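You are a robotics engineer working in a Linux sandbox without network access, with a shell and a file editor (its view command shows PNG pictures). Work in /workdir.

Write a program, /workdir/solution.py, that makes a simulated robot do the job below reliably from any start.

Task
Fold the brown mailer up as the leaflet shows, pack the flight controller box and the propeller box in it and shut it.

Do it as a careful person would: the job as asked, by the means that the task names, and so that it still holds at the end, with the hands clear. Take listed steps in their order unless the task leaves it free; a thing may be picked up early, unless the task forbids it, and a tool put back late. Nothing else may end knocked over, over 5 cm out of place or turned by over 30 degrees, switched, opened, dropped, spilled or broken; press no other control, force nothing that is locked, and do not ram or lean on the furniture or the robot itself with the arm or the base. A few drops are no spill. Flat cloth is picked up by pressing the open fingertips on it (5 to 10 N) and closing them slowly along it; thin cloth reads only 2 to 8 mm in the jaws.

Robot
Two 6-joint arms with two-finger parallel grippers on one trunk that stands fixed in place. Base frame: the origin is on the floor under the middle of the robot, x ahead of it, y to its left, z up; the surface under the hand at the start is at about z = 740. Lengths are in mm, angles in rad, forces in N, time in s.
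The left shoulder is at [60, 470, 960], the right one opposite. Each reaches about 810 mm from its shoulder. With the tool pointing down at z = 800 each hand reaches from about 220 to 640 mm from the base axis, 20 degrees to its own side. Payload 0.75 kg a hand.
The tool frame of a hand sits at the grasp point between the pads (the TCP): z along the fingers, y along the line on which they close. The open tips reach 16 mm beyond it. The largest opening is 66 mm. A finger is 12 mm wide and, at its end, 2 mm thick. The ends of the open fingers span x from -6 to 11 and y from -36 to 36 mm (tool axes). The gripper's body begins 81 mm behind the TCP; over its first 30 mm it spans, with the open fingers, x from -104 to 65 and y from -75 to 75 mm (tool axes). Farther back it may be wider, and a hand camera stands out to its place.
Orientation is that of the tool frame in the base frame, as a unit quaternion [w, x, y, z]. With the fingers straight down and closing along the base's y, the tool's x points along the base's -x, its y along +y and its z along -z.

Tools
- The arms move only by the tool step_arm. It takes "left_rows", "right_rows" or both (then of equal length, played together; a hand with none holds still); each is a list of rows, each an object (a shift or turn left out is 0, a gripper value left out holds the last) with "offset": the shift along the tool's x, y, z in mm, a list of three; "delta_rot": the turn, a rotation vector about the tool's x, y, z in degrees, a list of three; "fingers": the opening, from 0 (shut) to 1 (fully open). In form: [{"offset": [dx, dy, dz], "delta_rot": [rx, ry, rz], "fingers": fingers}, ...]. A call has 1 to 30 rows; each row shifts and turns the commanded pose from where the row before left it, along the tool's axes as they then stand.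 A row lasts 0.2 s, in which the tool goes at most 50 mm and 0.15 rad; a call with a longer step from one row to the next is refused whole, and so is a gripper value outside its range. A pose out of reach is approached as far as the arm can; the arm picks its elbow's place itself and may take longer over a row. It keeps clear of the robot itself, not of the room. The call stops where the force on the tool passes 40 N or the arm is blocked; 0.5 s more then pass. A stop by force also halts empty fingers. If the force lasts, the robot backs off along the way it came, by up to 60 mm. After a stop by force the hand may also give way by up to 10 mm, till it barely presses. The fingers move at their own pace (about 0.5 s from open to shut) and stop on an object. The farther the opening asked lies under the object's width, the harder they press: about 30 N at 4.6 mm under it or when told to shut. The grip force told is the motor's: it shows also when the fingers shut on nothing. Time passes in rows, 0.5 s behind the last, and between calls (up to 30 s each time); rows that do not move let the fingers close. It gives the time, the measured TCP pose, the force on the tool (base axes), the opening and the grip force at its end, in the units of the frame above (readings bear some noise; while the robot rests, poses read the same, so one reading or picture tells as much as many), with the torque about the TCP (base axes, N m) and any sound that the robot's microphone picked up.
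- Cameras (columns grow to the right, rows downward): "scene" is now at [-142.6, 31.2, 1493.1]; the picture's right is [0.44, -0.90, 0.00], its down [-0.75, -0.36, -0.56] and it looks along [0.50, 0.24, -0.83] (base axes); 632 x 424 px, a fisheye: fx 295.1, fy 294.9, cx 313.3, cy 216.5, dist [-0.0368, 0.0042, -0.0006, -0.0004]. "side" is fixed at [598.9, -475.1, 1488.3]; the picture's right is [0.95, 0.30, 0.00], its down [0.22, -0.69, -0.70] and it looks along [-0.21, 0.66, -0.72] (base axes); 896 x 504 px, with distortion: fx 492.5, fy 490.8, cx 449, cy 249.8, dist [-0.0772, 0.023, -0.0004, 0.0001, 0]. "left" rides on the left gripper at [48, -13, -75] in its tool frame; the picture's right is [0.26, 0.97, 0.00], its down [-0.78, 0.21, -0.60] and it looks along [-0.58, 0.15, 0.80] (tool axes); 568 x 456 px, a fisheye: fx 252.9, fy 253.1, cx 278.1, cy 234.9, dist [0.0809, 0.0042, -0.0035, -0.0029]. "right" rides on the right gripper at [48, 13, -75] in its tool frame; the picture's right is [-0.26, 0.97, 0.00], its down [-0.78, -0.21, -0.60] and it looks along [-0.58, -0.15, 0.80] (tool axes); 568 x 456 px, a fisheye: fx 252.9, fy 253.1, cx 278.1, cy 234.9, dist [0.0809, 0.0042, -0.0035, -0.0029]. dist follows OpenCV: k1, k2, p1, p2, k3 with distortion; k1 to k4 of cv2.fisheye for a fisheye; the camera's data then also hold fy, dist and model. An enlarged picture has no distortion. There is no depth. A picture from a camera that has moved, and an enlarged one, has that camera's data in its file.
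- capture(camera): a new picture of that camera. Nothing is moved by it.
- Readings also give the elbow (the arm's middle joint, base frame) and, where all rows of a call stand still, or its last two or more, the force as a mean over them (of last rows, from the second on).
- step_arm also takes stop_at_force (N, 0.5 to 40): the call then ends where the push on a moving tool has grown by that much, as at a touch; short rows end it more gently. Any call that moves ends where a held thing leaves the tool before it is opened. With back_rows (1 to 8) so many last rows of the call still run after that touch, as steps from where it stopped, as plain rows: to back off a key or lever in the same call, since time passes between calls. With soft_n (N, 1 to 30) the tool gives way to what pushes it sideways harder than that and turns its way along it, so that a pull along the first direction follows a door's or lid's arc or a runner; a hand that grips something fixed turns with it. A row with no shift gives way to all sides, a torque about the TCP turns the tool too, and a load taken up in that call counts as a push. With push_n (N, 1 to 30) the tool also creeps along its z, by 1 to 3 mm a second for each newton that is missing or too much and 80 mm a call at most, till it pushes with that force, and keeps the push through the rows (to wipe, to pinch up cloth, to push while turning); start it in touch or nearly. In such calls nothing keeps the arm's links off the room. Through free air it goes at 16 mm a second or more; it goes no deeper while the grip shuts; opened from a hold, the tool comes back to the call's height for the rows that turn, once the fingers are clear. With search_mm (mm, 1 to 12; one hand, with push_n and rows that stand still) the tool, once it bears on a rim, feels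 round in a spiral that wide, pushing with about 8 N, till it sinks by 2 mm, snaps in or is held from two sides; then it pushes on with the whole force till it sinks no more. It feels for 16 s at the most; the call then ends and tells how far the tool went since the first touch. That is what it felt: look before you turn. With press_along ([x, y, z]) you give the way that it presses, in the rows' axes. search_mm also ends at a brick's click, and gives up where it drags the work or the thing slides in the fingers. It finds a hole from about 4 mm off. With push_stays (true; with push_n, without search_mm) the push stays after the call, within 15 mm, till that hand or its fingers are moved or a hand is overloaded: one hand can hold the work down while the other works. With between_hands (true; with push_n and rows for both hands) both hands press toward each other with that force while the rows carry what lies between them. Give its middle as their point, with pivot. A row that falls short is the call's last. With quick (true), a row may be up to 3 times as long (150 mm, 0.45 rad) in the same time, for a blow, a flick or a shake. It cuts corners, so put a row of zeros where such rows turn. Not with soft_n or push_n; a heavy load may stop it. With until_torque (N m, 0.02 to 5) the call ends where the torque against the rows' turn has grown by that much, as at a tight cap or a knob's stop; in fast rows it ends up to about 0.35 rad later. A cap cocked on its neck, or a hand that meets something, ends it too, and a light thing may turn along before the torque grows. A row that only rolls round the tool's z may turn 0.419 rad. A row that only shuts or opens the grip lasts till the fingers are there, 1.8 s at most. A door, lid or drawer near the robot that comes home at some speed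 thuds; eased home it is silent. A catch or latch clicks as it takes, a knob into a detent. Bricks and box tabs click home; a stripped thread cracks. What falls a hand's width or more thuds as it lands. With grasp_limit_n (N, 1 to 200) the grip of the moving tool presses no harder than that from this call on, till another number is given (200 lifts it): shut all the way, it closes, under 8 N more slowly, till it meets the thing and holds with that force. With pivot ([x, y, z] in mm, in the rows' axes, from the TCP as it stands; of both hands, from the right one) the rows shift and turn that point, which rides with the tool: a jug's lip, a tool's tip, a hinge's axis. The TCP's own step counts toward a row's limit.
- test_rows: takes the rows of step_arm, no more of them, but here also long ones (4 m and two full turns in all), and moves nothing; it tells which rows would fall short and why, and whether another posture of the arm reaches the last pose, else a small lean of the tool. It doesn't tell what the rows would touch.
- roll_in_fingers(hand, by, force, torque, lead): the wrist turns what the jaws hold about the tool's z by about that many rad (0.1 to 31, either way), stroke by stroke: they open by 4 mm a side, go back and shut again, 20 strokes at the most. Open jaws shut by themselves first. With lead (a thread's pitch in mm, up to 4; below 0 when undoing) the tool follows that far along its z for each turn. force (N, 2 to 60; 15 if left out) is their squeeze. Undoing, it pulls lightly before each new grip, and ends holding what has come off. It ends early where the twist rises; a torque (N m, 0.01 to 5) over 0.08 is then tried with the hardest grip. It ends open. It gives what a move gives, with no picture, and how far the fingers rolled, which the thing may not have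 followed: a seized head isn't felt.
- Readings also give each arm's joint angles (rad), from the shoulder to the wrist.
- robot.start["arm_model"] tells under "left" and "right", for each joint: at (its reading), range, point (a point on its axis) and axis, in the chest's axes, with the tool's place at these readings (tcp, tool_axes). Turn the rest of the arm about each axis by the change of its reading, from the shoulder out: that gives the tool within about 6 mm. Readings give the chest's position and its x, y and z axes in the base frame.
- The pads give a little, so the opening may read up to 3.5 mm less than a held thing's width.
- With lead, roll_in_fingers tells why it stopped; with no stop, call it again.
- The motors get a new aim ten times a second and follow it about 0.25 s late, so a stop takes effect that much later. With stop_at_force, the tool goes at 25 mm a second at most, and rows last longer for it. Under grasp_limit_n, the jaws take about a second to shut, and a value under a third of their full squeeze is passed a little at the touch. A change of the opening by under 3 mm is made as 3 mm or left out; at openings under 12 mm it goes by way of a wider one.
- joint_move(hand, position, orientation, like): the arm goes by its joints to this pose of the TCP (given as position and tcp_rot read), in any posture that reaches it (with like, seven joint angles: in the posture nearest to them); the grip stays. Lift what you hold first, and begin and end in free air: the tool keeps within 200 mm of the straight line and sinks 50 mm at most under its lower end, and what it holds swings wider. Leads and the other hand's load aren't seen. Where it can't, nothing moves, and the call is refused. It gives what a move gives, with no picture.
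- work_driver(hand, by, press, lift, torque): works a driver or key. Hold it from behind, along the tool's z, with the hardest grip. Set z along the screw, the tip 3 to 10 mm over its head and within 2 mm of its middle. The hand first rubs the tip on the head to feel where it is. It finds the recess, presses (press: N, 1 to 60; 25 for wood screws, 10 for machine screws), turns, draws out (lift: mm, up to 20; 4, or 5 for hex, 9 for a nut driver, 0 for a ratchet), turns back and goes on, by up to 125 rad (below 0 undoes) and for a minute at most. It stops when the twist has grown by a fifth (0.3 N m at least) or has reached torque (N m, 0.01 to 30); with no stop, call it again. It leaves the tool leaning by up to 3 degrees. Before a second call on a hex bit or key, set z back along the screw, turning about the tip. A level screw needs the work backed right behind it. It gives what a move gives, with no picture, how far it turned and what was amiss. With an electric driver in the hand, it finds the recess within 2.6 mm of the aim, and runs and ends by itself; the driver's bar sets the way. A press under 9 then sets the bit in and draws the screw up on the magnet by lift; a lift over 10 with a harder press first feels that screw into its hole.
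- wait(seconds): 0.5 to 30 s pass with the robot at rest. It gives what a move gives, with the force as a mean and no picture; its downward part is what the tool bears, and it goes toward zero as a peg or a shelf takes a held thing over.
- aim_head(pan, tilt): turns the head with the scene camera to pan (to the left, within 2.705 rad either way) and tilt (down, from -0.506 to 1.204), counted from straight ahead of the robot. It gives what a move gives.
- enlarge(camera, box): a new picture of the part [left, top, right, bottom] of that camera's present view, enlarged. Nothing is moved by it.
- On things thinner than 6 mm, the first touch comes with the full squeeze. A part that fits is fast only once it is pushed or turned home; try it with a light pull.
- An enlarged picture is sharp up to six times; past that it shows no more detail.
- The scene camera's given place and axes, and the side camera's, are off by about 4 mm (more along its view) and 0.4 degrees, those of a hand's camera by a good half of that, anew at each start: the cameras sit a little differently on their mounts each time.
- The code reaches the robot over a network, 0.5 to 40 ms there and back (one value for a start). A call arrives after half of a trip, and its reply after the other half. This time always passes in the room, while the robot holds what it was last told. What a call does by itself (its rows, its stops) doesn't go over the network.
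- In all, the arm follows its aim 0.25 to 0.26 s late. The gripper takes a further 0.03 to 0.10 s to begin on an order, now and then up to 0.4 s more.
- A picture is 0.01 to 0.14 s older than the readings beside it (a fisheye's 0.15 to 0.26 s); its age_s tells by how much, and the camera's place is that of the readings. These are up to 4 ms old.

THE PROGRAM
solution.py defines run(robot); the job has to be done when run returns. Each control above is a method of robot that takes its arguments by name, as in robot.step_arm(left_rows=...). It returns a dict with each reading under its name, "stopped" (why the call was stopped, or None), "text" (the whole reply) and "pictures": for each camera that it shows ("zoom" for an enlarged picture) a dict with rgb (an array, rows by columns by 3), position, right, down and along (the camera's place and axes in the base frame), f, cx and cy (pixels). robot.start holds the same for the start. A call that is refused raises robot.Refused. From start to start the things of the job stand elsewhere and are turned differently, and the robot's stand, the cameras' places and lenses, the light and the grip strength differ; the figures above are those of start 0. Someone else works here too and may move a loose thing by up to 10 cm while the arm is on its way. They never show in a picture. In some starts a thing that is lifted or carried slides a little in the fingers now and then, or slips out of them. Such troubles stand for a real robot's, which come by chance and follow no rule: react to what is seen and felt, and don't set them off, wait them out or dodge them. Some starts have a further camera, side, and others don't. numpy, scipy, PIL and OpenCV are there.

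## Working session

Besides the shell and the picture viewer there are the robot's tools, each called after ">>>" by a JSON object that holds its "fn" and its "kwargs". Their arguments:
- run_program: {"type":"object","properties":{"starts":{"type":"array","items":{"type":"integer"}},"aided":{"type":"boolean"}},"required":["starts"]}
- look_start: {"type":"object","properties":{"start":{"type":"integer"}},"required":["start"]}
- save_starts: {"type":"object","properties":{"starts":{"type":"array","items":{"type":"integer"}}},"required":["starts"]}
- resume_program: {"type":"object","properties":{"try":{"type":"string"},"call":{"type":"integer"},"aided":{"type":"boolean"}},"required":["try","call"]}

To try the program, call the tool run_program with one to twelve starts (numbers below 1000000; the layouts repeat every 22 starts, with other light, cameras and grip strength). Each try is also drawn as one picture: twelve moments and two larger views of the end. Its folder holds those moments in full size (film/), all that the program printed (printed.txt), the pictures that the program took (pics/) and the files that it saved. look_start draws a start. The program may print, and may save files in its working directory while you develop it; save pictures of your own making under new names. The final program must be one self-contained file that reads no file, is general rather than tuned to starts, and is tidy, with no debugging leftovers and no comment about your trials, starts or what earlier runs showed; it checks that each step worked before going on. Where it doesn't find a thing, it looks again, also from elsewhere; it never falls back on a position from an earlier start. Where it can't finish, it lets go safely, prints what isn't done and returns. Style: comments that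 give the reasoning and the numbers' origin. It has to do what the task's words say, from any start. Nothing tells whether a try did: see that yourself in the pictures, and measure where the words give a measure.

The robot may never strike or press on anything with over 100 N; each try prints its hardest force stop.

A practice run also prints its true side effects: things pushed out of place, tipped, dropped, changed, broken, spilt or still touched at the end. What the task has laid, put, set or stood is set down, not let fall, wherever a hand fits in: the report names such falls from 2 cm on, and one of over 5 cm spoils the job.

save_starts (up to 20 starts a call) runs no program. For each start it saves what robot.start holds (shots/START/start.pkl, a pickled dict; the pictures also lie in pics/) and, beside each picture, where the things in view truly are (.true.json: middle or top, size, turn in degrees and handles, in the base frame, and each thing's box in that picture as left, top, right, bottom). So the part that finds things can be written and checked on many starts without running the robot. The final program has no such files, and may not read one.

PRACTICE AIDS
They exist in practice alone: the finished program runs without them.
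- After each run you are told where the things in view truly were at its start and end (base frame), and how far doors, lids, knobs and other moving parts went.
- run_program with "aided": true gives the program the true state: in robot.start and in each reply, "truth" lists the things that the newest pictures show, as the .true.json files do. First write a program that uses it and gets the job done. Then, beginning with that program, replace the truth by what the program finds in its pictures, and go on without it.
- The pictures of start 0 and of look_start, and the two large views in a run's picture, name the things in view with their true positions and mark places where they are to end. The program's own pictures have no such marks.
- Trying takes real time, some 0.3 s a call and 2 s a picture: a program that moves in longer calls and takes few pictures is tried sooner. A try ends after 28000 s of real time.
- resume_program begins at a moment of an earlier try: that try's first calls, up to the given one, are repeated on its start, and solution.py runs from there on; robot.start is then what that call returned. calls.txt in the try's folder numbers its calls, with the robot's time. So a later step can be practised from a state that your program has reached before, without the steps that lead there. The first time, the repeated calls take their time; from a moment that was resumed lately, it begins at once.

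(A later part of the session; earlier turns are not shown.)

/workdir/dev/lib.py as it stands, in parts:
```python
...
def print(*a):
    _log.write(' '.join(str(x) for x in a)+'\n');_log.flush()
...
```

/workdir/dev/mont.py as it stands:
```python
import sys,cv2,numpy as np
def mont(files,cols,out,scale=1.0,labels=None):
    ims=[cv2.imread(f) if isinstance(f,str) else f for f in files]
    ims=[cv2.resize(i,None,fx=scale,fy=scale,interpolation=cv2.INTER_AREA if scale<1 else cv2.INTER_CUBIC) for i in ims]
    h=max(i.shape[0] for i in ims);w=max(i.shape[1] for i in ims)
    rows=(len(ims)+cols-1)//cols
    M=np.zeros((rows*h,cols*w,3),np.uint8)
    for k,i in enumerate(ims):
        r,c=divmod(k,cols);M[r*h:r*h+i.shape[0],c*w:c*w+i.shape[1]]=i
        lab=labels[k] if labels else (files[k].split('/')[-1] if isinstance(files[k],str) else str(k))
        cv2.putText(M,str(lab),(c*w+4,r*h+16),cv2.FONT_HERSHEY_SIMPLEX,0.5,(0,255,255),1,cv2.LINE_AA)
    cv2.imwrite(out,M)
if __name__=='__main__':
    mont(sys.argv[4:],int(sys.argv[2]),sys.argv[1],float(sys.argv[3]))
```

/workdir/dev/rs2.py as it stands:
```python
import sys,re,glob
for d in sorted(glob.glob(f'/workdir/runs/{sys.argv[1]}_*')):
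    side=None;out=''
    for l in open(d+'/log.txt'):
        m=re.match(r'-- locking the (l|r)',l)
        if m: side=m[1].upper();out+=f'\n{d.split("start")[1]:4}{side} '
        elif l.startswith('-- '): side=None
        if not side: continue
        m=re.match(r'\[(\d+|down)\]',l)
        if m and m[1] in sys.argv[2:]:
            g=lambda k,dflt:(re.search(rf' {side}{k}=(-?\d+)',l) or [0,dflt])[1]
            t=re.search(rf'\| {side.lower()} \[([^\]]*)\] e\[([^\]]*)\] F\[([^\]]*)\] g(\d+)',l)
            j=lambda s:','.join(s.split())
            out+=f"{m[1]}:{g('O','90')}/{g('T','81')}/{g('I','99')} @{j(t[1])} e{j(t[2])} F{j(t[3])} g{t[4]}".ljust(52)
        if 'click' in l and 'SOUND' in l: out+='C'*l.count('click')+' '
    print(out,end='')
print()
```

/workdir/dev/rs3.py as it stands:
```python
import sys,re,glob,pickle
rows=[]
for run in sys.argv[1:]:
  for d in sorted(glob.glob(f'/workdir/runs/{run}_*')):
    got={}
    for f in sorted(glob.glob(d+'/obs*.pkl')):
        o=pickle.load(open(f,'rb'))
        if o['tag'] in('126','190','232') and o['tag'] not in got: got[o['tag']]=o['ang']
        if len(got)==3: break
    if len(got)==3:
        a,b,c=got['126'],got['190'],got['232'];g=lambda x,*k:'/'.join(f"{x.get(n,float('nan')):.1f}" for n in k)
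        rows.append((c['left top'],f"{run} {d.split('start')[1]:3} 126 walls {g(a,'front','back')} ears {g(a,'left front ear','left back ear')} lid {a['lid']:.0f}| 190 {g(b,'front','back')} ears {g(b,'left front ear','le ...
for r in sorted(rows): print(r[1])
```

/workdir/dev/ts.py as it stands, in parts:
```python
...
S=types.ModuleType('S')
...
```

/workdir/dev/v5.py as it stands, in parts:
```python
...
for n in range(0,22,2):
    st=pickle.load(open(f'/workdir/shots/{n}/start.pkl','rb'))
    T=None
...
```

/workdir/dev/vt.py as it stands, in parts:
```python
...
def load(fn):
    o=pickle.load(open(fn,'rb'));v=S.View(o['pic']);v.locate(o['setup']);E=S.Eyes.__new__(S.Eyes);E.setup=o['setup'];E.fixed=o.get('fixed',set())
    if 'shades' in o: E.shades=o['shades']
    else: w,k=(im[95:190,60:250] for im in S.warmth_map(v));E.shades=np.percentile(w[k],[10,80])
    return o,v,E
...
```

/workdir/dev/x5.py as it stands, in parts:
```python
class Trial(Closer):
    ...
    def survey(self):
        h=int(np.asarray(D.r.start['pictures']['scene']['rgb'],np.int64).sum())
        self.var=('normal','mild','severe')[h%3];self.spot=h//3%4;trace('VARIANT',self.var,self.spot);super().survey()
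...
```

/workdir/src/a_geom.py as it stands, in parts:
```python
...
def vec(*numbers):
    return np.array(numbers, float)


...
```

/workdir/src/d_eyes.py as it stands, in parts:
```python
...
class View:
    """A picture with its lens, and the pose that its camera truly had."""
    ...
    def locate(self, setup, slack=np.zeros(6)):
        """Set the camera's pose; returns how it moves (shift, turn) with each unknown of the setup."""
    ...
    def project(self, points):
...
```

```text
truly, parts that move: brown mailer left inner wall turns from 90 (shut) to 0 (open) degrees: 0 at the start, 0 to 112.1 on the way, 98 at the end; brown mailer left wall top turns from 90 (shut) to 0 (open) degrees: 0 at the start, 0 to 97.8 on the way, 81.3 at the end; brown mailer left outer wall turns from 90 (shut) to 0 (open) degrees: -0 at the start, -2.8 to 90.4 on the way, 89.6 at the end; brown mailer left front ear turns from 90 (shut) to 0 (open) degrees: -0 at the start, -38.7 to 172 on the way, 89.5 at the end; brown mailer left back ear turns from 90 (shut) to 0 (open) degrees: 0 at the start, -73.4 to 168.4 on the way, 89.5 at the end; brown mailer right inner wall turns from 90 (shut) to 0 (open) degrees: 0 at the start, 0 to 110.1 on the way, 99.4 at the end; brown mailer right wall top turns from 90 (shut) to 0 (open) degrees: 0 at the start, -0.3 to 98 on the way, 79.8 at the end; brown mailer right front ear turns from 90 (shut) to 0 (open) degrees: -0 at the start, -42.4 to 172 on the way, 89.5 at the end

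start 311: the program ran to its end; ended at 749 s after 361 calls; force stops 0; side effects: none; picture: runs/060_start311/film.png
truly, at the start (base frame, mm): brown mailer middle [392.0, 135.0, 741.0], turned -87.0 degrees; flight controller box middle [451.0, -175.0, 749.0], turned -166.0 degrees; brown mailer inside top [396.0, 135.0, 743.0], turned -87.0 degrees; propeller box middle [396.0, 494.0, 749.0], turned 2.0 degrees; brown mailer left inner wall middle [384.0, 329.0, 741.0], turned to 0.0 degrees (shut 90.0, open 0.0); brown mailer left wall top middle [385.0, 295.0, 741.0], turned to 0.0 degrees (shut 90.0, open 0.0); brown mailer right inner wall middle [401.0, -59.0, 741.0], turned to 0.0 degrees (shut 90.0, open 0.0); brown mailer right wall top middle [399.0, -25.0, 741.0], turned to 0.0 degrees (shut 90.0, open 0.0); brown mailer left outer wall middle [387.0, 260.0, 741.0], turned to -0.0 degrees (shut 90.0, open 0.0); brown mailer left back ear middle [474.0, 254.0, 741.0], turned to 0.0 degrees (shut 90.0, open 0.0); brown mailer right front ear middle [311.0, 16.0, 741.0], turned to -0.0 degrees (shut 90.0, open 0.0); brown mailer right outer wall middle [398.0, 10.0, 741.0], turned to -0.0 degrees (shut 90.0, open 0.0); brown mailer left lid wing middle [562.0, 248.0, 741.0], turned to 0.0 degrees (shut 90.0, open 0.0); brown mailer left front ear middle [300.0, 246.0, 741.0], turned to -0.0 degrees (shut 90.0, open 0.0); brown mailer right back ear middle [484.0, 24.0, 741.0], turned to 0.0 degrees (shut 90.0, open 0.0); small white pack middle [378.0, -243.0, 749.0], turned -86.0 degrees
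truly, at the end (base frame, mm): brown mailer middle [369.0, 89.0, 741.0], turned -92.0 degrees; flight controller box middle [565.0, -126.0, 749.0], turned 179.0 degrees; brown mailer inside top [373.0, 88.0, 743.0], turned -92.0 degrees; propeller box middle [394.0, 507.0, 749.0], turned -124.0 degrees; brown mailer left lid wing middle [454.0, 191.0, 854.0], turned to 2.6 degrees (shut 90.0, open 0.0); brown mailer right lid wing middle [449.0, -19.0, 853.0], turned to 0.3 degrees (shut 90.0, open 0.0); brown mailer left wall top middle [372.0, 179.0, 805.0], turned to 79.6 degrees (shut 90.0, open 0.0); small white pack middle [378.0, -243.0, 749.0], turned -86.0 degrees; brown mailer right wall top middle [366.0, -2.0, 805.0], turned to 80.7 degrees (shut 90.0, open 0.0); small blue pack middle [298.0, -243.0, 749.0], turned -88.0 degrees; brown mailer left outer wall middle [372.0, 182.0, 773.0], turned to 89.6 degrees (shut 90.0, open 0.0); brown mailer left inner wall middle [372.0, 175.0, 775.0], turned to 99.7 degrees (shut 90.0, open 0.0); brown mailer right outer wall middle [366.0, -5.0, 773.0], turned to 89.6 degrees (shut 90.0, open 0.0); brown mailer left back ear middle [403.0, 178.0, 772.0], turned to 89.5 degrees (shut 90.0, open 0.0); brown mailer left front ear middle [340.0, 180.0, 772.0], turned to 89.5 degrees (shut 90.0, open 0.0); brown mailer right inner wall middle [367.0, 2.0, 775.0], turned to 98.6 degrees (shut 90.0, open 0.0)
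truly, parts that move: brown mailer left inner wall turns from 90 (shut) to 0 (open) degrees: 0 at the start, 0 to 107.1 on the way, 99.7 at the end; brown mailer left wall top turns from 90 (shut) to 0 (open) degrees: 0 at the start, 0 to 84.1 on the way, 79.6 at the end; brown mailer right inner wall turns from 90 (shut) to 0 (open) degrees: 0 at the start, 0 to 108.8 on the way, 98.6 at the end; brown mailer right wall top turns from 90 (shut) to 0 (open) degrees: 0 at the start, 0 to 98.8 on the way, 80.7 at the end; brown mailer left outer wall turns from 90 (shut) to 0 (open) degrees: -0 at the start, -2.8 to 90.5 on the way, 89.6 at the end; brown mailer left back ear turns from 90 (shut) to 0 (open) degrees: 0 at the start, -72.6 to 172 on the way, 89.5 at the end; brown mailer right front ear turns from 90 (shut) to 0 (open) degrees: -0 at the start, -40.7 to 172 on the way, 89.5 at the end; brown mailer right outer wall turns from 90 (shut) to 0 (open) degrees: -0 at the start, -0.1 to 90.5 on the way, 89.6 at the end
```

```bash
cd /workdir; for d in runs/060_*; do echo -n "${d#*start}:$(grep -h VARIANT $d/log.txt | cut -d' ' -f2-) "; done; echo; python3 dev/rs2.py 060 190 232 down | sed -E 's/ @[^ ]* e[^ ]* / /g; s/ +/ /g' | cut -c1-250
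```

```text
300:normal 3 301:mild 2 302:mild 1 303:severe 1 304:severe 0 305:severe 0 306:normal 2 307:mild 2 308:mild 3 309:severe 1 310:mild 3 311:normal 2 

300 L 190:90/69/30 F1,-1,7 g36 232:90/98/48 F1,-2,4 g42 CC down:90/81/99 F-0,1,10 g10 
300 R 190:90/78/20 F3,-3,4 g36 232:90/99/44 F4,-3,3 g42 CC down:90/81/99 F1,-1,12 g10 
301 L 190:90/69/30 F1,1,4 g57 232:90/90/55 F1,0,4 g43 CC down:90/81/99 F-0,2,11 g10 
301 R 190:90/87/15 F6,-4,4 g36 232:90/99/46 F4,-3,3 g42 CC down:90/81/99 F-4,4,11 g10 
302 L 190:90/72/31 F2,1,5 g57 232:90/98/46 F1,-1,4 g42 CC down:90/81/99 F-1,3,10 g10 
302 R 190:90/88/16 F5,-3,3 g36 232:90/99/45 F5,-2,3 g42 CC down:90/81/99 F-4,4,11 g10 
303 L 190:90/67/26 F0,1,4 g36 232:90/98/45 F2,-1,4 g43 CC down:90/81/99 F-1,2,12 g10 
303 R 190:24/10/128 F7,-3,2 g36 232:14/14/154 F6,-2,3 g42 down:10/3/82 F-1,2,13 g3 down:10/3/82 F-2,2,21 g3 down:11/3/82 F-5,4,27 g3 
303 R 
303 R 232:69/16/155 F9,-2,2 g43 down:88/26/154 F-0,1,19 g6 down:88/26/154 F3,1,24 g6 down:87/26/154 F0,3,31 g6 
304 L 190:90/68/27 F-0,1,2 g36 232:90/98/48 F2,-2,2 g42 CC down:90/81/99 F-4,4,13 g10 
304 R 190:90/61/44 F4,-3,3 g36 232:90/98/47 F5,-2,3 g42 CC down:90/81/99 F-3,2,12 g10 
305 L 190:90/71/28 F1,-0,5 g36 232:90/98/47 F3,-2,4 g43 CC down:90/81/99 F-1,3,11 g10 
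305 R 190:90/63/40 F4,-3,4 g36 232:90/98/46 F4,-2,3 g42 CC down:90/81/99 F0,2,12 g10 
306 L 190:90/66/40 F0,-0,6 g36 232:90/98/49 F3,-1,3 g43 CC down:90/81/99 F-3,2,12 g10 
306 R 190:90/68/39 F6,-3,4 g36 232:90/98/48 F4,-2,3 g42 CC down:90/81/99 F-0,1,9 g10 
307 L 190:90/70/29 F1,0,4 g56 232:90/98/47 F2,-2,4 g42 CC down:90/81/99 F-1,2,13 g10 
307 R 190:90/71/33 F6,-4,5 g36 232:90/98/47 F4,-3,3 g42 CC down:90/81/99 F1,-0,15 g10 
308 L 190:90/81/21 F0,1,4 g56 232:90/99/47 F2,-1,4 g43 CC down:90/81/99 F-3,5,11 g10 
308 R 190:90/78/25 F5,-4,3 g36 232:90/99/46 F4,-2,3 g41 CC down:90/81/99 F-4,2,12 g10 
309 L 190:90/83/12 F-1,2,3 g36 232:90/99/44 F2,-1,3 g44 CC down:90/81/99 F-2,3,10 g10 
309 R 190:88/81/20 F3,-3,4 g36 232:90/99/45 F4,-2,3 g42 CC down:90/81/99 F-3,2,10 g10 
310 L 190:90/66/36 F1,1,4 g57 232:90/98/47 F2,-2,4 g42 CC down:90/81/99 F1,-0,12 g10 
310 R 190:90/78/30 F6,-4,4 g35 232:90/98/47 F4,-3,3 g43 CC down:90/81/99 F-1,1,13 g10 
311 L 190:90/66/34 F-1,3,3 g36 232:88/84/64 F3,-2,3 g44 down:90/79/101 F-2,3,10 g10 CC down:90/81/99 F-3,4,18 g9 
311 R 190:90/81/17 F4,-3,5 g36 232:90/99/45 F4,-2,4 g42 CC down:90/81/99 F-2,3,10 g10 
```

```bash
cd /workdir && for d in runs/060_*; do echo "${d#*start}: $(grep -hE '^(RAKE|rake|box)' $d/log.txt | sed -E 's/ +/ /g; s/\.0//g; s/ 7[45][0-9]\. ?\]/]/g' | cut -c1-90 | tr '\n' '|')"; done | cut -c1-420; python3 dev/rs3.py 060 | cut -c1-150
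```

```text
300: box flig 0.92 [ 304. -111.] 18|box flig 0.95 [ 305. -109.] 19|box flig 0.83 [ 569. -126.] 178|box prop 0.86 [368. 504.] 343|box prop 0.95 [369. 504.] 344|box prop 0.9 [396. 503.] 54|box flig 0.83 [ 569. -126.] 178|box flig 0.83 [ 569. -126.] 178|RAKE out [ 569. -126.] (480, -90)|rake [ 569. -126.] 25 -120|box flig 0.85 [478. -82.] 179|box [478. -82.] 179 [479, -80, 749]|rake [478. -82.] 25 -120|box flig 0.83 [ 5
301: box flig 0.82 [ 301. -116.] 320|box flig 0.98 [ 300. -115.] 319|box flig 0.77 [ 568. -124.] 179|box prop 0.83 [352. 456.] 349|box prop 0.28 [421. 434.] 342|box prop 0.86 [445. 425.] 341|box prop 0.91 [446. 426.] 338|box prop 0.89 [396. 503.] 57|box flig 0.77 [ 568. -124.] 179|box prop 0.89 [396. 503.] 59|RAKE out [396. 503.] (500, 235)|rake [396. 503.] 25 120|box prop 0.86 [506. 237.] 59|box [506. 237.] 59 [511,
302: box flig 0.8 [ 292. -167.] 255|box flig 0.96 [ 294. -167.] 255|box flig 0.82 [ 573. -125.] 179|box prop 0.83 [343. 464.] 21|box prop 0.86 [344. 464.] 16|box prop 0.91 [399. 506.] 59|box flig 0.82 [ 573. -125.] 179|box flig 0.82 [ 573. -125.] 179|RAKE out [ 573. -125.] (510, -60)|rake [ 573. -125.] 25 -90|box flig 0.47 [508. -49.] 180|box flig 0.26 [508. -49.] 182|box flig 0.93 [508. -48.] 181|box [508. -48.] 181
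303: box flig 0.9 [ 399. -146.] 117|box flig 0.96 [ 399. -147.] 117|box flig 0.81 [ 566. -121.] 179|box prop 0.83 [286. 366.] 292|box prop 0.95 [287. 364.] 292|box prop 0.8 [402. 509.] 236|box flig 0.8 [ 566. -121.] 179|box flig 0.81 [ 566. -121.] 179|RAKE out [ 566. -121.] (510, -60)|rake [ 566. -121.] 25 -90|box flig 0.59 [503. -47.] 180|box [503. -47.] 180 [501, -47, 749]|rake [503. -47.] 36 -90|box flig 0.79 [ 55
304: box flig 0.85 [ 334. -159.] 219|box flig 0.97 [ 335. -159.] 218|box flig 0.81 [ 566. -125.] 179|box prop 0.8 [356. 441.] 235|box prop 0.94 [357. 440.] 234|box prop 0.77 [394. 504.] 235|box flig 0.81 [ 566. -125.] 179|box flig 0.81 [ 566. -125.] 179|RAKE out [ 566. -125.] (490, -111)|rake [ 566. -125.] 25 -120|box flig 0.82 [ 487. -102.] 180|box [ 487. -102.] 180 [483, -100, 749]|rake [ 487. -102.] 25 -120|box fl
305: box flig 0.91 [ 398. -166.] 339|box flig 0.97 [ 399. -167.] 338|box flig 0.9 [ 565. -135.] -1|box prop 0.87 [329. 380.] 338|box prop 0.95 [328. 379.] 338|box prop 0.78 [398. 504.] 236|box flig 0.9 [ 566. -135.] -1|box flig 0.9 [ 565. -135.] -1|RAKE out [ 565. -135.] (490, -111)|rake [ 565. -135.] 25 -120|box flig 0.91 [ 493. -100.] 0|box [ 493. -100.] 0 [483, -104, 749]|rake [ 493. -100.] 25 -120|box flig 0.9 [ 
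306: box flig 0.86 [ 350. -109.] 213|box flig 0.89 [ 353. -109.] 215|box flig 0.82 [ 565. -127.] 179|box prop 0.79 [353. 466.] 235|box prop 0.94 [353. 466.] 234|box prop 0.72 [397. 507.] 236|box flig 0.82 [ 565. -127.] 179|box prop 0.88 [397. 506.] 236|RAKE out [397. 506.] (500, 235)|rake [397. 506.] 25 90|RAKE snag stopped in row 16 (left hand): the arm was blocked; the commanded pose is now th|box prop 0.72 [397. 5
307: box flig 0.83 [ 379. -166.] 237|box flig 0.91 [ 379. -166.] 241|box flig 0.86 [ 566. -127.] 176|box prop 0.89 [483. 369.] 90|box prop 0.98 [483. 367.] 88|box prop 0.89 [399. 508.] 54|box flig 0.86 [ 566. -127.] 176|box prop 0.89 [399. 508.] 54|RAKE out [399. 508.] (500, 235)|rake [399. 508.] 25 90|RAKE snag stopped in row 17 (left hand): the arm was blocked; the commanded pose is now th|box prop 0.89 [399. 508.]
308: box flig 0.92 [ 540. -115.] 68|box flig 0.97 [ 540. -115.] 68|box flig 0.96 [ 565. -125.] 1|box prop 0.89 [362. 431.] 193|box prop 0.9 [364. 431.] 193|box prop 0.75 [397. 505.] 236|box flig 0.96 [ 565. -125.] 1|box flig 0.96 [ 565. -125.] 1|RAKE out [ 565. -125.] (480, -90)|rake [ 565. -125.] 25 -120|box flig 0.95 [478. -82.] 1|box [478. -82.] 1 [477, -82, 749]|rake [478. -82.] 25 -120|box flig 0.96 [ 553. -138.
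309: box flig 0.9 [ 400. -134.] 135|box flig 0.97 [ 398. -133.] 135|box flig 0.79 [ 566. -125.] 179|box prop 0.94 [314. 432.] 48|box prop 0.96 [316. 432.] 48|box prop 0.91 [399. 506.] 57|box flig 0.78 [ 566. -125.] 181|box flig 0.8 [ 566. -125.] 181|RAKE out [ 566. -125.] (510, -60)|rake [ 566. -125.] 25 -90|box flig 0.65 [501. -47.] 181|box [501. -47.] 181 [497, -43, 749]|rake [501. -47.] 36 -90|box flig 0.78 [ 555.
310: box flig 0.88 [ 404. -139.] 172|box flig 0.98 [ 405. -139.] 172|box flig 0.85 [ 566. -125.] 179|box prop 0.82 [537. 395.] 292|box prop 0.96 [539. 394.] 292|box prop 0.78 [396. 505.] 234|box flig 0.85 [ 566. -125.] 179|box flig 0.85 [ 566. -125.] 179|RAKE out [ 566. -125.] (480, -90)|rake [ 566. -125.] 25 -120|box flig 0.87 [481. -83.] 179|box [481. -83.] 179 [483, -83, 749]|rake [481. -83.] 25 -120|box flig 0.83
311: box flig 0.78 [ 452. -176.] 193|box flig 0.97 [ 453. -176.] 194|box flig 0.8 [ 567. -128.] 178|box prop 0.81 [403. 494.] 1|box prop 0.98 [402. 492.] 2|box prop 0.74 [400. 507.] 234|box flig 0.8 [ 567. -128.] 178|box prop 0.75 [400. 507.] 234|RAKE out [400. 507.] (500, 235)|rake [400. 507.] 25 120|RAKE snag stopped in row 13 (left hand): the arm was blocked; the commanded pose is now th|box prop 0.74 [400. 507.] 
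060 311 126 walls 89.6/91.7 ears 94.8/93.8 lid -26| 190 89.6/91.6 ears 94.9/93.9 O/T/I 90.4/65.5/34.2 | 232 89.5/91.2 88.2/84.1/64.4
060 301 126 walls 89.7/82.8 ears 95.2/93.7 lid -16| 190 89.6/82.8 ears 97.7/93.7 O/T/I 90.6/69.1/29.7 | 232 89.6/83.8 88.4/90.1/54.7
060 303 126 walls 89.6/91.5 ears 94.9/91.9 lid -27| 190 89.6/91.4 ears 94.9/92.1 O/T/I 90.3/67.4/25.6 | 232 89.6/91.0 88.8/97.7/45.2
060 306 126 walls 89.8/91.9 ears 95.2/nan lid -25| 190 89.7/91.5 ears 95.2/92.3 O/T/I 90.4/65.7/39.9 | 232 89.7/91.1 88.8/97.7/48.6
060 300 126 walls 89.9/91.5 ears 94.9/nan lid -25| 190 89.9/91.6 ears 94.9/93.7 O/T/I 90.2/68.7/30.2 | 232 89.8/91.0 88.8/97.8/47.5
060 310 126 walls 89.8/92.0 ears 95.2/91.3 lid -27| 190 89.8/91.5 ears 95.2/91.5 O/T/I 90.4/65.8/35.8 | 232 89.7/91.1 88.8/97.8/47.4
060 305 126 walls 89.2/91.6 ears 94.5/93.8 lid -26| 190 89.1/91.5 ears 94.5/93.9 O/T/I 89.9/71.1/27.9 | 232 89.1/90.9 88.8/97.9/47.4
060 307 126 walls 89.2/91.6 ears 95.0/nan lid -27| 190 89.2/91.5 ears 95.0/90.5 O/T/I 90.0/70.0/29.2 | 232 89.1/91.1 88.8/97.9/46.8
060 302 126 walls 89.4/92.0 ears 95.0/nan lid -28| 190 89.4/91.4 ears 95.0/94.5 O/T/I 89.7/71.5/31.1 | 232 89.4/91.2 89.6/98.2/45.6
060 304 126 walls 88.9/89.4 ears 94.8/94.2 lid -24| 190 88.9/89.4 ears 94.8/94.4 O/T/I 90.5/68.0/27.2 | 232 88.9/89.4 89.2/98.2/47.9
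060 308 126 walls 89.5/86.6 ears 94.7/93.9 lid -19| 190 89.4/86.6 ears 95.2/94.1 O/T/I 90.5/82.4/20.9 | 232 89.4/86.7 90.3/98.7/47.1
060 309 126 walls 89.8/86.4 ears 95.0/94.2 lid -18| 190 89.8/86.3 ears 95.3/94.3 O/T/I 90.5/83.1/11.6 | 232 89.8/86.7 90.3/98.7/43.7
```

```bash
cd /workdir && for s in 306 311; do grep -A4 '^RAKE out' runs/060_start$s/log.txt | cut -c1-330; done; grep -A12 '^RAKE out' runs/060_start301/log.txt | cut -c1-200; for s in 303 309; do echo == $s; awk '/-- raising the front wall/{f=1} /stage raise_walls/{f=0} f' runs/060_start$s/log.txt | cut -c1-210 | head -24; done
```

```text
RAKE out [397. 506. 740.] (500, 235)
rake [397. 506. 758.] 25 90.0
  STOP call 295 stopped in row 16 (left hand): the arm was blocked; the commanded pose is now the measured one
RAKE snag stopped in row 16 (left hand): the arm was blocked; the commanded pose is now the measured one
look 0.71 [367.7  84.5] -89.86 front=88 back=93 lid=-27 LFE=99 LBE=94 LW=3 RFE=95 RBE=95 
RAKE out [400. 507. 740.] (500, 235)
rake [400. 507. 758.] 25 120.0
  STOP call 288 stopped in row 13 (left hand): the arm was blocked; the commanded pose is now the measured one
RAKE snag stopped in row 13 (left hand): the arm was blocked; the commanded pose is now the measured one
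look 0.71 [375.   82.4] -91.89 front=88 back=93 lid=-27 LFE=95 LBE=96 LW=3 RFE=95 RBE=95 
RAKE out [396. 503. 740.] (500, 235)
rake [396. 503. 758.] 25 120.0
[raked] M[378.0, 79.0, 742.0] y-92.0 t0 front=90 back=84 lid=-16 LFE=95 LBE=94 LW=3  | l [152 122 21] e[2 4 3] F[ 6 -7 14] g24
box prop 0.86 [506. 237. 740.] 59
[out] M[378.0, 79.0, 742.0] y-92.0 t0  
box [506. 237. 740.] 59 [511.0, 233.0, 749.0]
rake [506. 237. 758.] 25 120.0
[raked] M[376.0, 78.0, 741.0] y-90.0 t0 LBE=94 
box prop 0.91 [381. 500. 740.] 59
[back] M[376.0, 78.0, 741.0] y-90.0 t0 LW=3 
box [381. 500. 740.] 59 {'centre': [390.0, 497.0, 749.0], 'yaw': 58.0, 'tilt': 0}
look 0.66 [373.7  80.7] -89.06 front=88 back=86 lid=-18 LFE=96 LBE=96 LW=3 RFE=95 RBE=92 
      true M[376.0, 78.0] -90.0 LW=3
== 303
-- raising the front wall
align [-20.4  -1.5   0. ] 0.79
lag [-16.6  -1.4   0. ] [-17.2  -1.4   0. ]
lag [-0.6  0.4  0. ] [-7.   0.4  0. ]
lag [1.2 0.9 0. ] [-2.2  0.9  0. ]
look 0.57 [376.7  85.9] -89.77 back=88 lid=-29 
      true M[374.0, 85.0] -89.0 
align [-4.7 -1.9  0. ] -0.23
hold [37.7 -2.2  4. ]
  STOP call 156 stopped in row 4 (left hand): the force on the tool passed its limit at 40 N (the readings are from after the stop); the commanded pose is now the measured one
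SNAG stopped in row 4 (left hand): the force on the tool passed its limit at 40 N (the readings are from after the stop); the commanded pose is now the measured one
[snag] M[373.0, 85.0, 741.0] y-89.0 t0 back=88 lid=-32 LBE=-31 RBE=-39  | l [127 -77  4] e[0 0 0] F[-1 1 -1] g50 | r [38 -2 4] e[0 0 0] F[ 1 -1 4] g56
look 0.6 [376.8  85. ] -89.74 back=88 lid=-29 
      true M[374.0, 85.0] -89.0 
-- raising the front wall
align [-4.8 -1.   0. ] -0.26
hold [39.   0.8  4. ]
edge -0.21 [-1.7 -1.9 -0.1]
look 0.62 [376.3  85.5] -89.58 back=89 lid=-31 LFE=13 
      true M[374.0, 85.0] -89.0 back=88 lid=-32 LFE=17 RBE=-39
[75] M[373.0, 85.0, 741.0] y-89.0 t0 front=78 back=88 lid=-32 LFE=19 LBE=-31 RBE=-39  | l [ 83 -42 66] e[ 7 -1 -5] F[ 3 -5 -6] g66 | r [40 1 4] e[ 1 -0 -0] F[-1 2 24] g56
hold [37.9 33.8  4.1]
[behind] M[374.0, 85.0, 741.0] y-89.0 t0 front=24 back=86 lid=-31 LFE=21 LBE=-31 RBE=-39  | l [ 52 -102  39] e[-1 1 0] F[ 1 -1 -1] g66 | r [38 34 4] e[-0 -0 -0] F[-7 6 20] g56
[110] M[374.0, 85.0, 743.0] y-89.0 t1 front=112 back=86 lid=-31 LFE=12 LBE=-31 LO=-3 LT=3 RBE=-39  | l [ 64 -17 69] e[-1 2 3] F[ 4 -8 8] g54 | r [38 34 5] e[ 0 -0 0] F[-4 4 22] g56
== 309
-- raising the front wall
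align [-11.3  -8.4   0. ] -0.05
lag [-10.8  -5.    0. ] [-10.2  -5.    0. ]
lag [-4.  -0.4  0. ] [-6.2 -0.4  0. ]
lag [-1.5  1.   0. ] [-4.2  1.   0. ]
lag [0.2 1.4 0. ] [-2.4  1.4  0. ]
look 0.62 [377.2  89.2] -90.37 back=86 lid=-22 
      true M[374.0, 92.0] -90.0 
align [-5.2 -5.2  0. ] 0.37
hold [38.8 -3.   2.4]
edge 0.21 [ 7.6 -1.1 -0.5]
look 0.63 [376.4  88.9] -90.26 back=86 lid=-22 
      true M[373.0, 92.0] -90.0 back=85 lid=-21 RBE=-20
edge -0.04 [-0.9 -3.8 -0. ]
look 0.64 [376.3  87.9] -89.92 back=86 lid=-22 LFE=20 
      true M[373.0, 91.0] -90.0 back=84 lid=-21 LFE=21 RBE=-20
  STOP call 259 stopped in row 8 (left hand): the force on the tool passed its limit at 40 N (the readings are from after the stop); the commanded pose is now the measured one
SNAG stopped in row 8 (left hand): the force on the tool passed its limit at 40 N (the readings are from after the stop); the commanded pose is now the measured one
[snag] M[373.0, 91.0, 741.0] y-90.0 t0 back=84 lid=-21 LFE=21 RBE=-20  | l [ 112 -103  30] e[0 0 0] F[-1 0 -0] g66 | r [39 -3 3] e[0 0 0] F[-1 0 3] g56
look 0.58 [377.2  86.9] -89.94 back=86 lid=-22 LFE=20 
      true M[373.0, 90.0] -90.0 
-- raising the front wall
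align [-5.2 -2.9  0. ] -0.06
hold [39.2 -0.8  2.5]
```

```bash
cd /workdir && sed -n '292,298p' runs/060_start306/calls.txt | cut -c1-400; ls runs/060_start306/film | head -20; python3 dev/mont.py view/a.png 2 0.75 start0/pics/000_side.png start0/pics/000_scene.png; sed -n '200,245p' src/b_arm.py
```

```text
292 623.4 s enlarge
293 628.1 s step_arm
294 628.1 s enlarge
295 632.3 s step_arm
296 635.7 s step_arm
297 635.8 s enlarge
298 636.9 s step_arm
00_0s.png
01_42s.png
02_68s.png
03_106s.png
04_137s.png
05_192s.png
06_244s.png
07_343s.png
08_430s.png
09_595s.png
10_696s.png
11_774s.png
                self.reading = self.reading | {"stopped": str(refusal), "text": ""}
            self.clicks += sum(line.count("click") for line in re.findall(r"heard:.*", self.reading["text"]))
            why = self.reading["stopped"]
            if why:
                # After a stop, both arms are told to stay where they are, so a holding hand goes slack.
                holding = {arm: [Pose(*arm.true_pose(arm.q), force=arm.force)]
                           for arm in (self.left, self.right) if arm not in paths and arm.force.any()}
                self.left.restart(self.reading)
                self.right.restart(self.reading)
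                if "left the tool" not in why or not again:
                    raise Snag(why)
                # Card that merely passes between the fingers is taken for a thing that was let slip.
                if holding:
                    self.move(holding)
                k = heading_for[min(first + int(re.search(r"row (\d+)", why)[1]), len(heading_for)) - 1]
                rest = {arm: path[min(k, len(path) - 1):] for arm, path in paths.items()}
                return self.move(rest, step, trim, again - 1, **options)
        for arm in trim:
            arm.trim(self.reading)

    @staticmethod
    def rows_needed(arm, goal, step):
        """Rows of at most `step` mm, 0.11 rad and 5 N leave room for the lead within a row's limits.
        No joint turns more than 0.2 rad in a row, so that the robot keeps the posture that we reckon with."""
        way = [arm.q] + arm.way_to(goal, np.arange(1, 9) / 8)
        poses = [arm.chain(q)[:2] for q in way]
        need = max(np.linalg.norm(goal.force - arm.force) / 5, 8 * np.abs(np.diff(way, axis=0)).max() / 0.2)
        for (p0, r0), (p1, r1) in zip(poses, poses[1:]):
            need = max(need, 8 * np.linalg.norm(p1 - p0) / step, 8 * np.linalg.norm(rotvec_of(r1 @ r0.T)) / 0.11)
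        return max(1, int(np.ceil(need - 0.05)))
```

View /workdir/view/a.png

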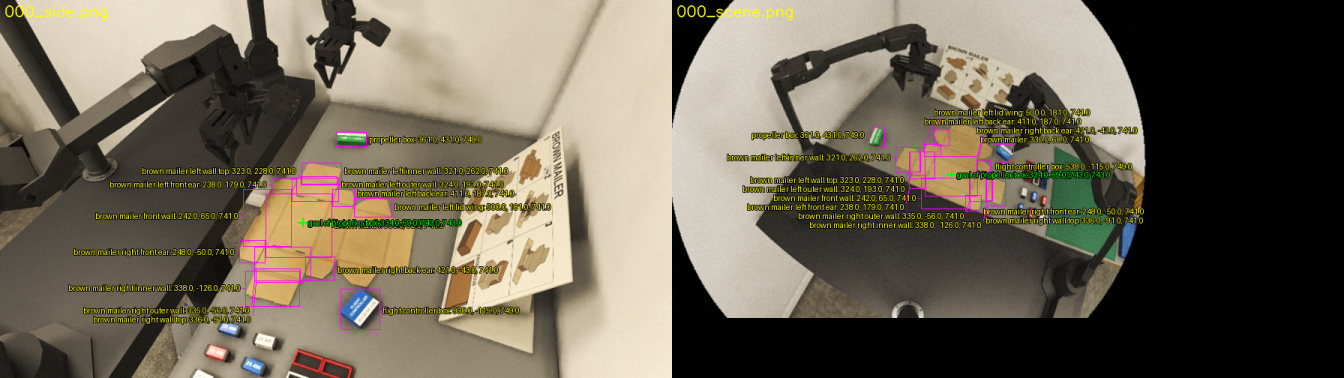

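```bash
cd /workdir && cat > dev/t39.py <<'E'
from ts import *
import pickle,cv2
for n in (0,14,20,3):
    st=pickle.load(open(f'/workdir/shots/{n}/start.pkl','rb'))
    ims=[]
    for cam in('side',):
        if cam not in st['pictures']: continue
        v=S.View(st['pictures'][cam]);v.locate(np.zeros(30));im=np.ascontiguousarray(st['pictures'][cam]['rgb'][...,::-1])
        for y in(550,600,650,700,750):
            p=[tuple(int(c) for c in v.project(S.vec(x,y,740))) for x in range(250,751,50)]
            for a,b in zip(p,p[1:]): cv2.line(im,a,b,(0,0,255),1)
            cv2.putText(im,str(y),p[-1],0,.35,(0,0,255))
        cv2.imwrite(f'/workdir/view/w{n}.png',im[40:300,300:860]);print(n)
E
cd dev; python3 t39.py; cd ..; python3 dev/mont.py view/a.png 2 1 view/w*.png | tail -1; cat runs/060_start306/printed.txt | head
```

```text
0
14
20
3
```

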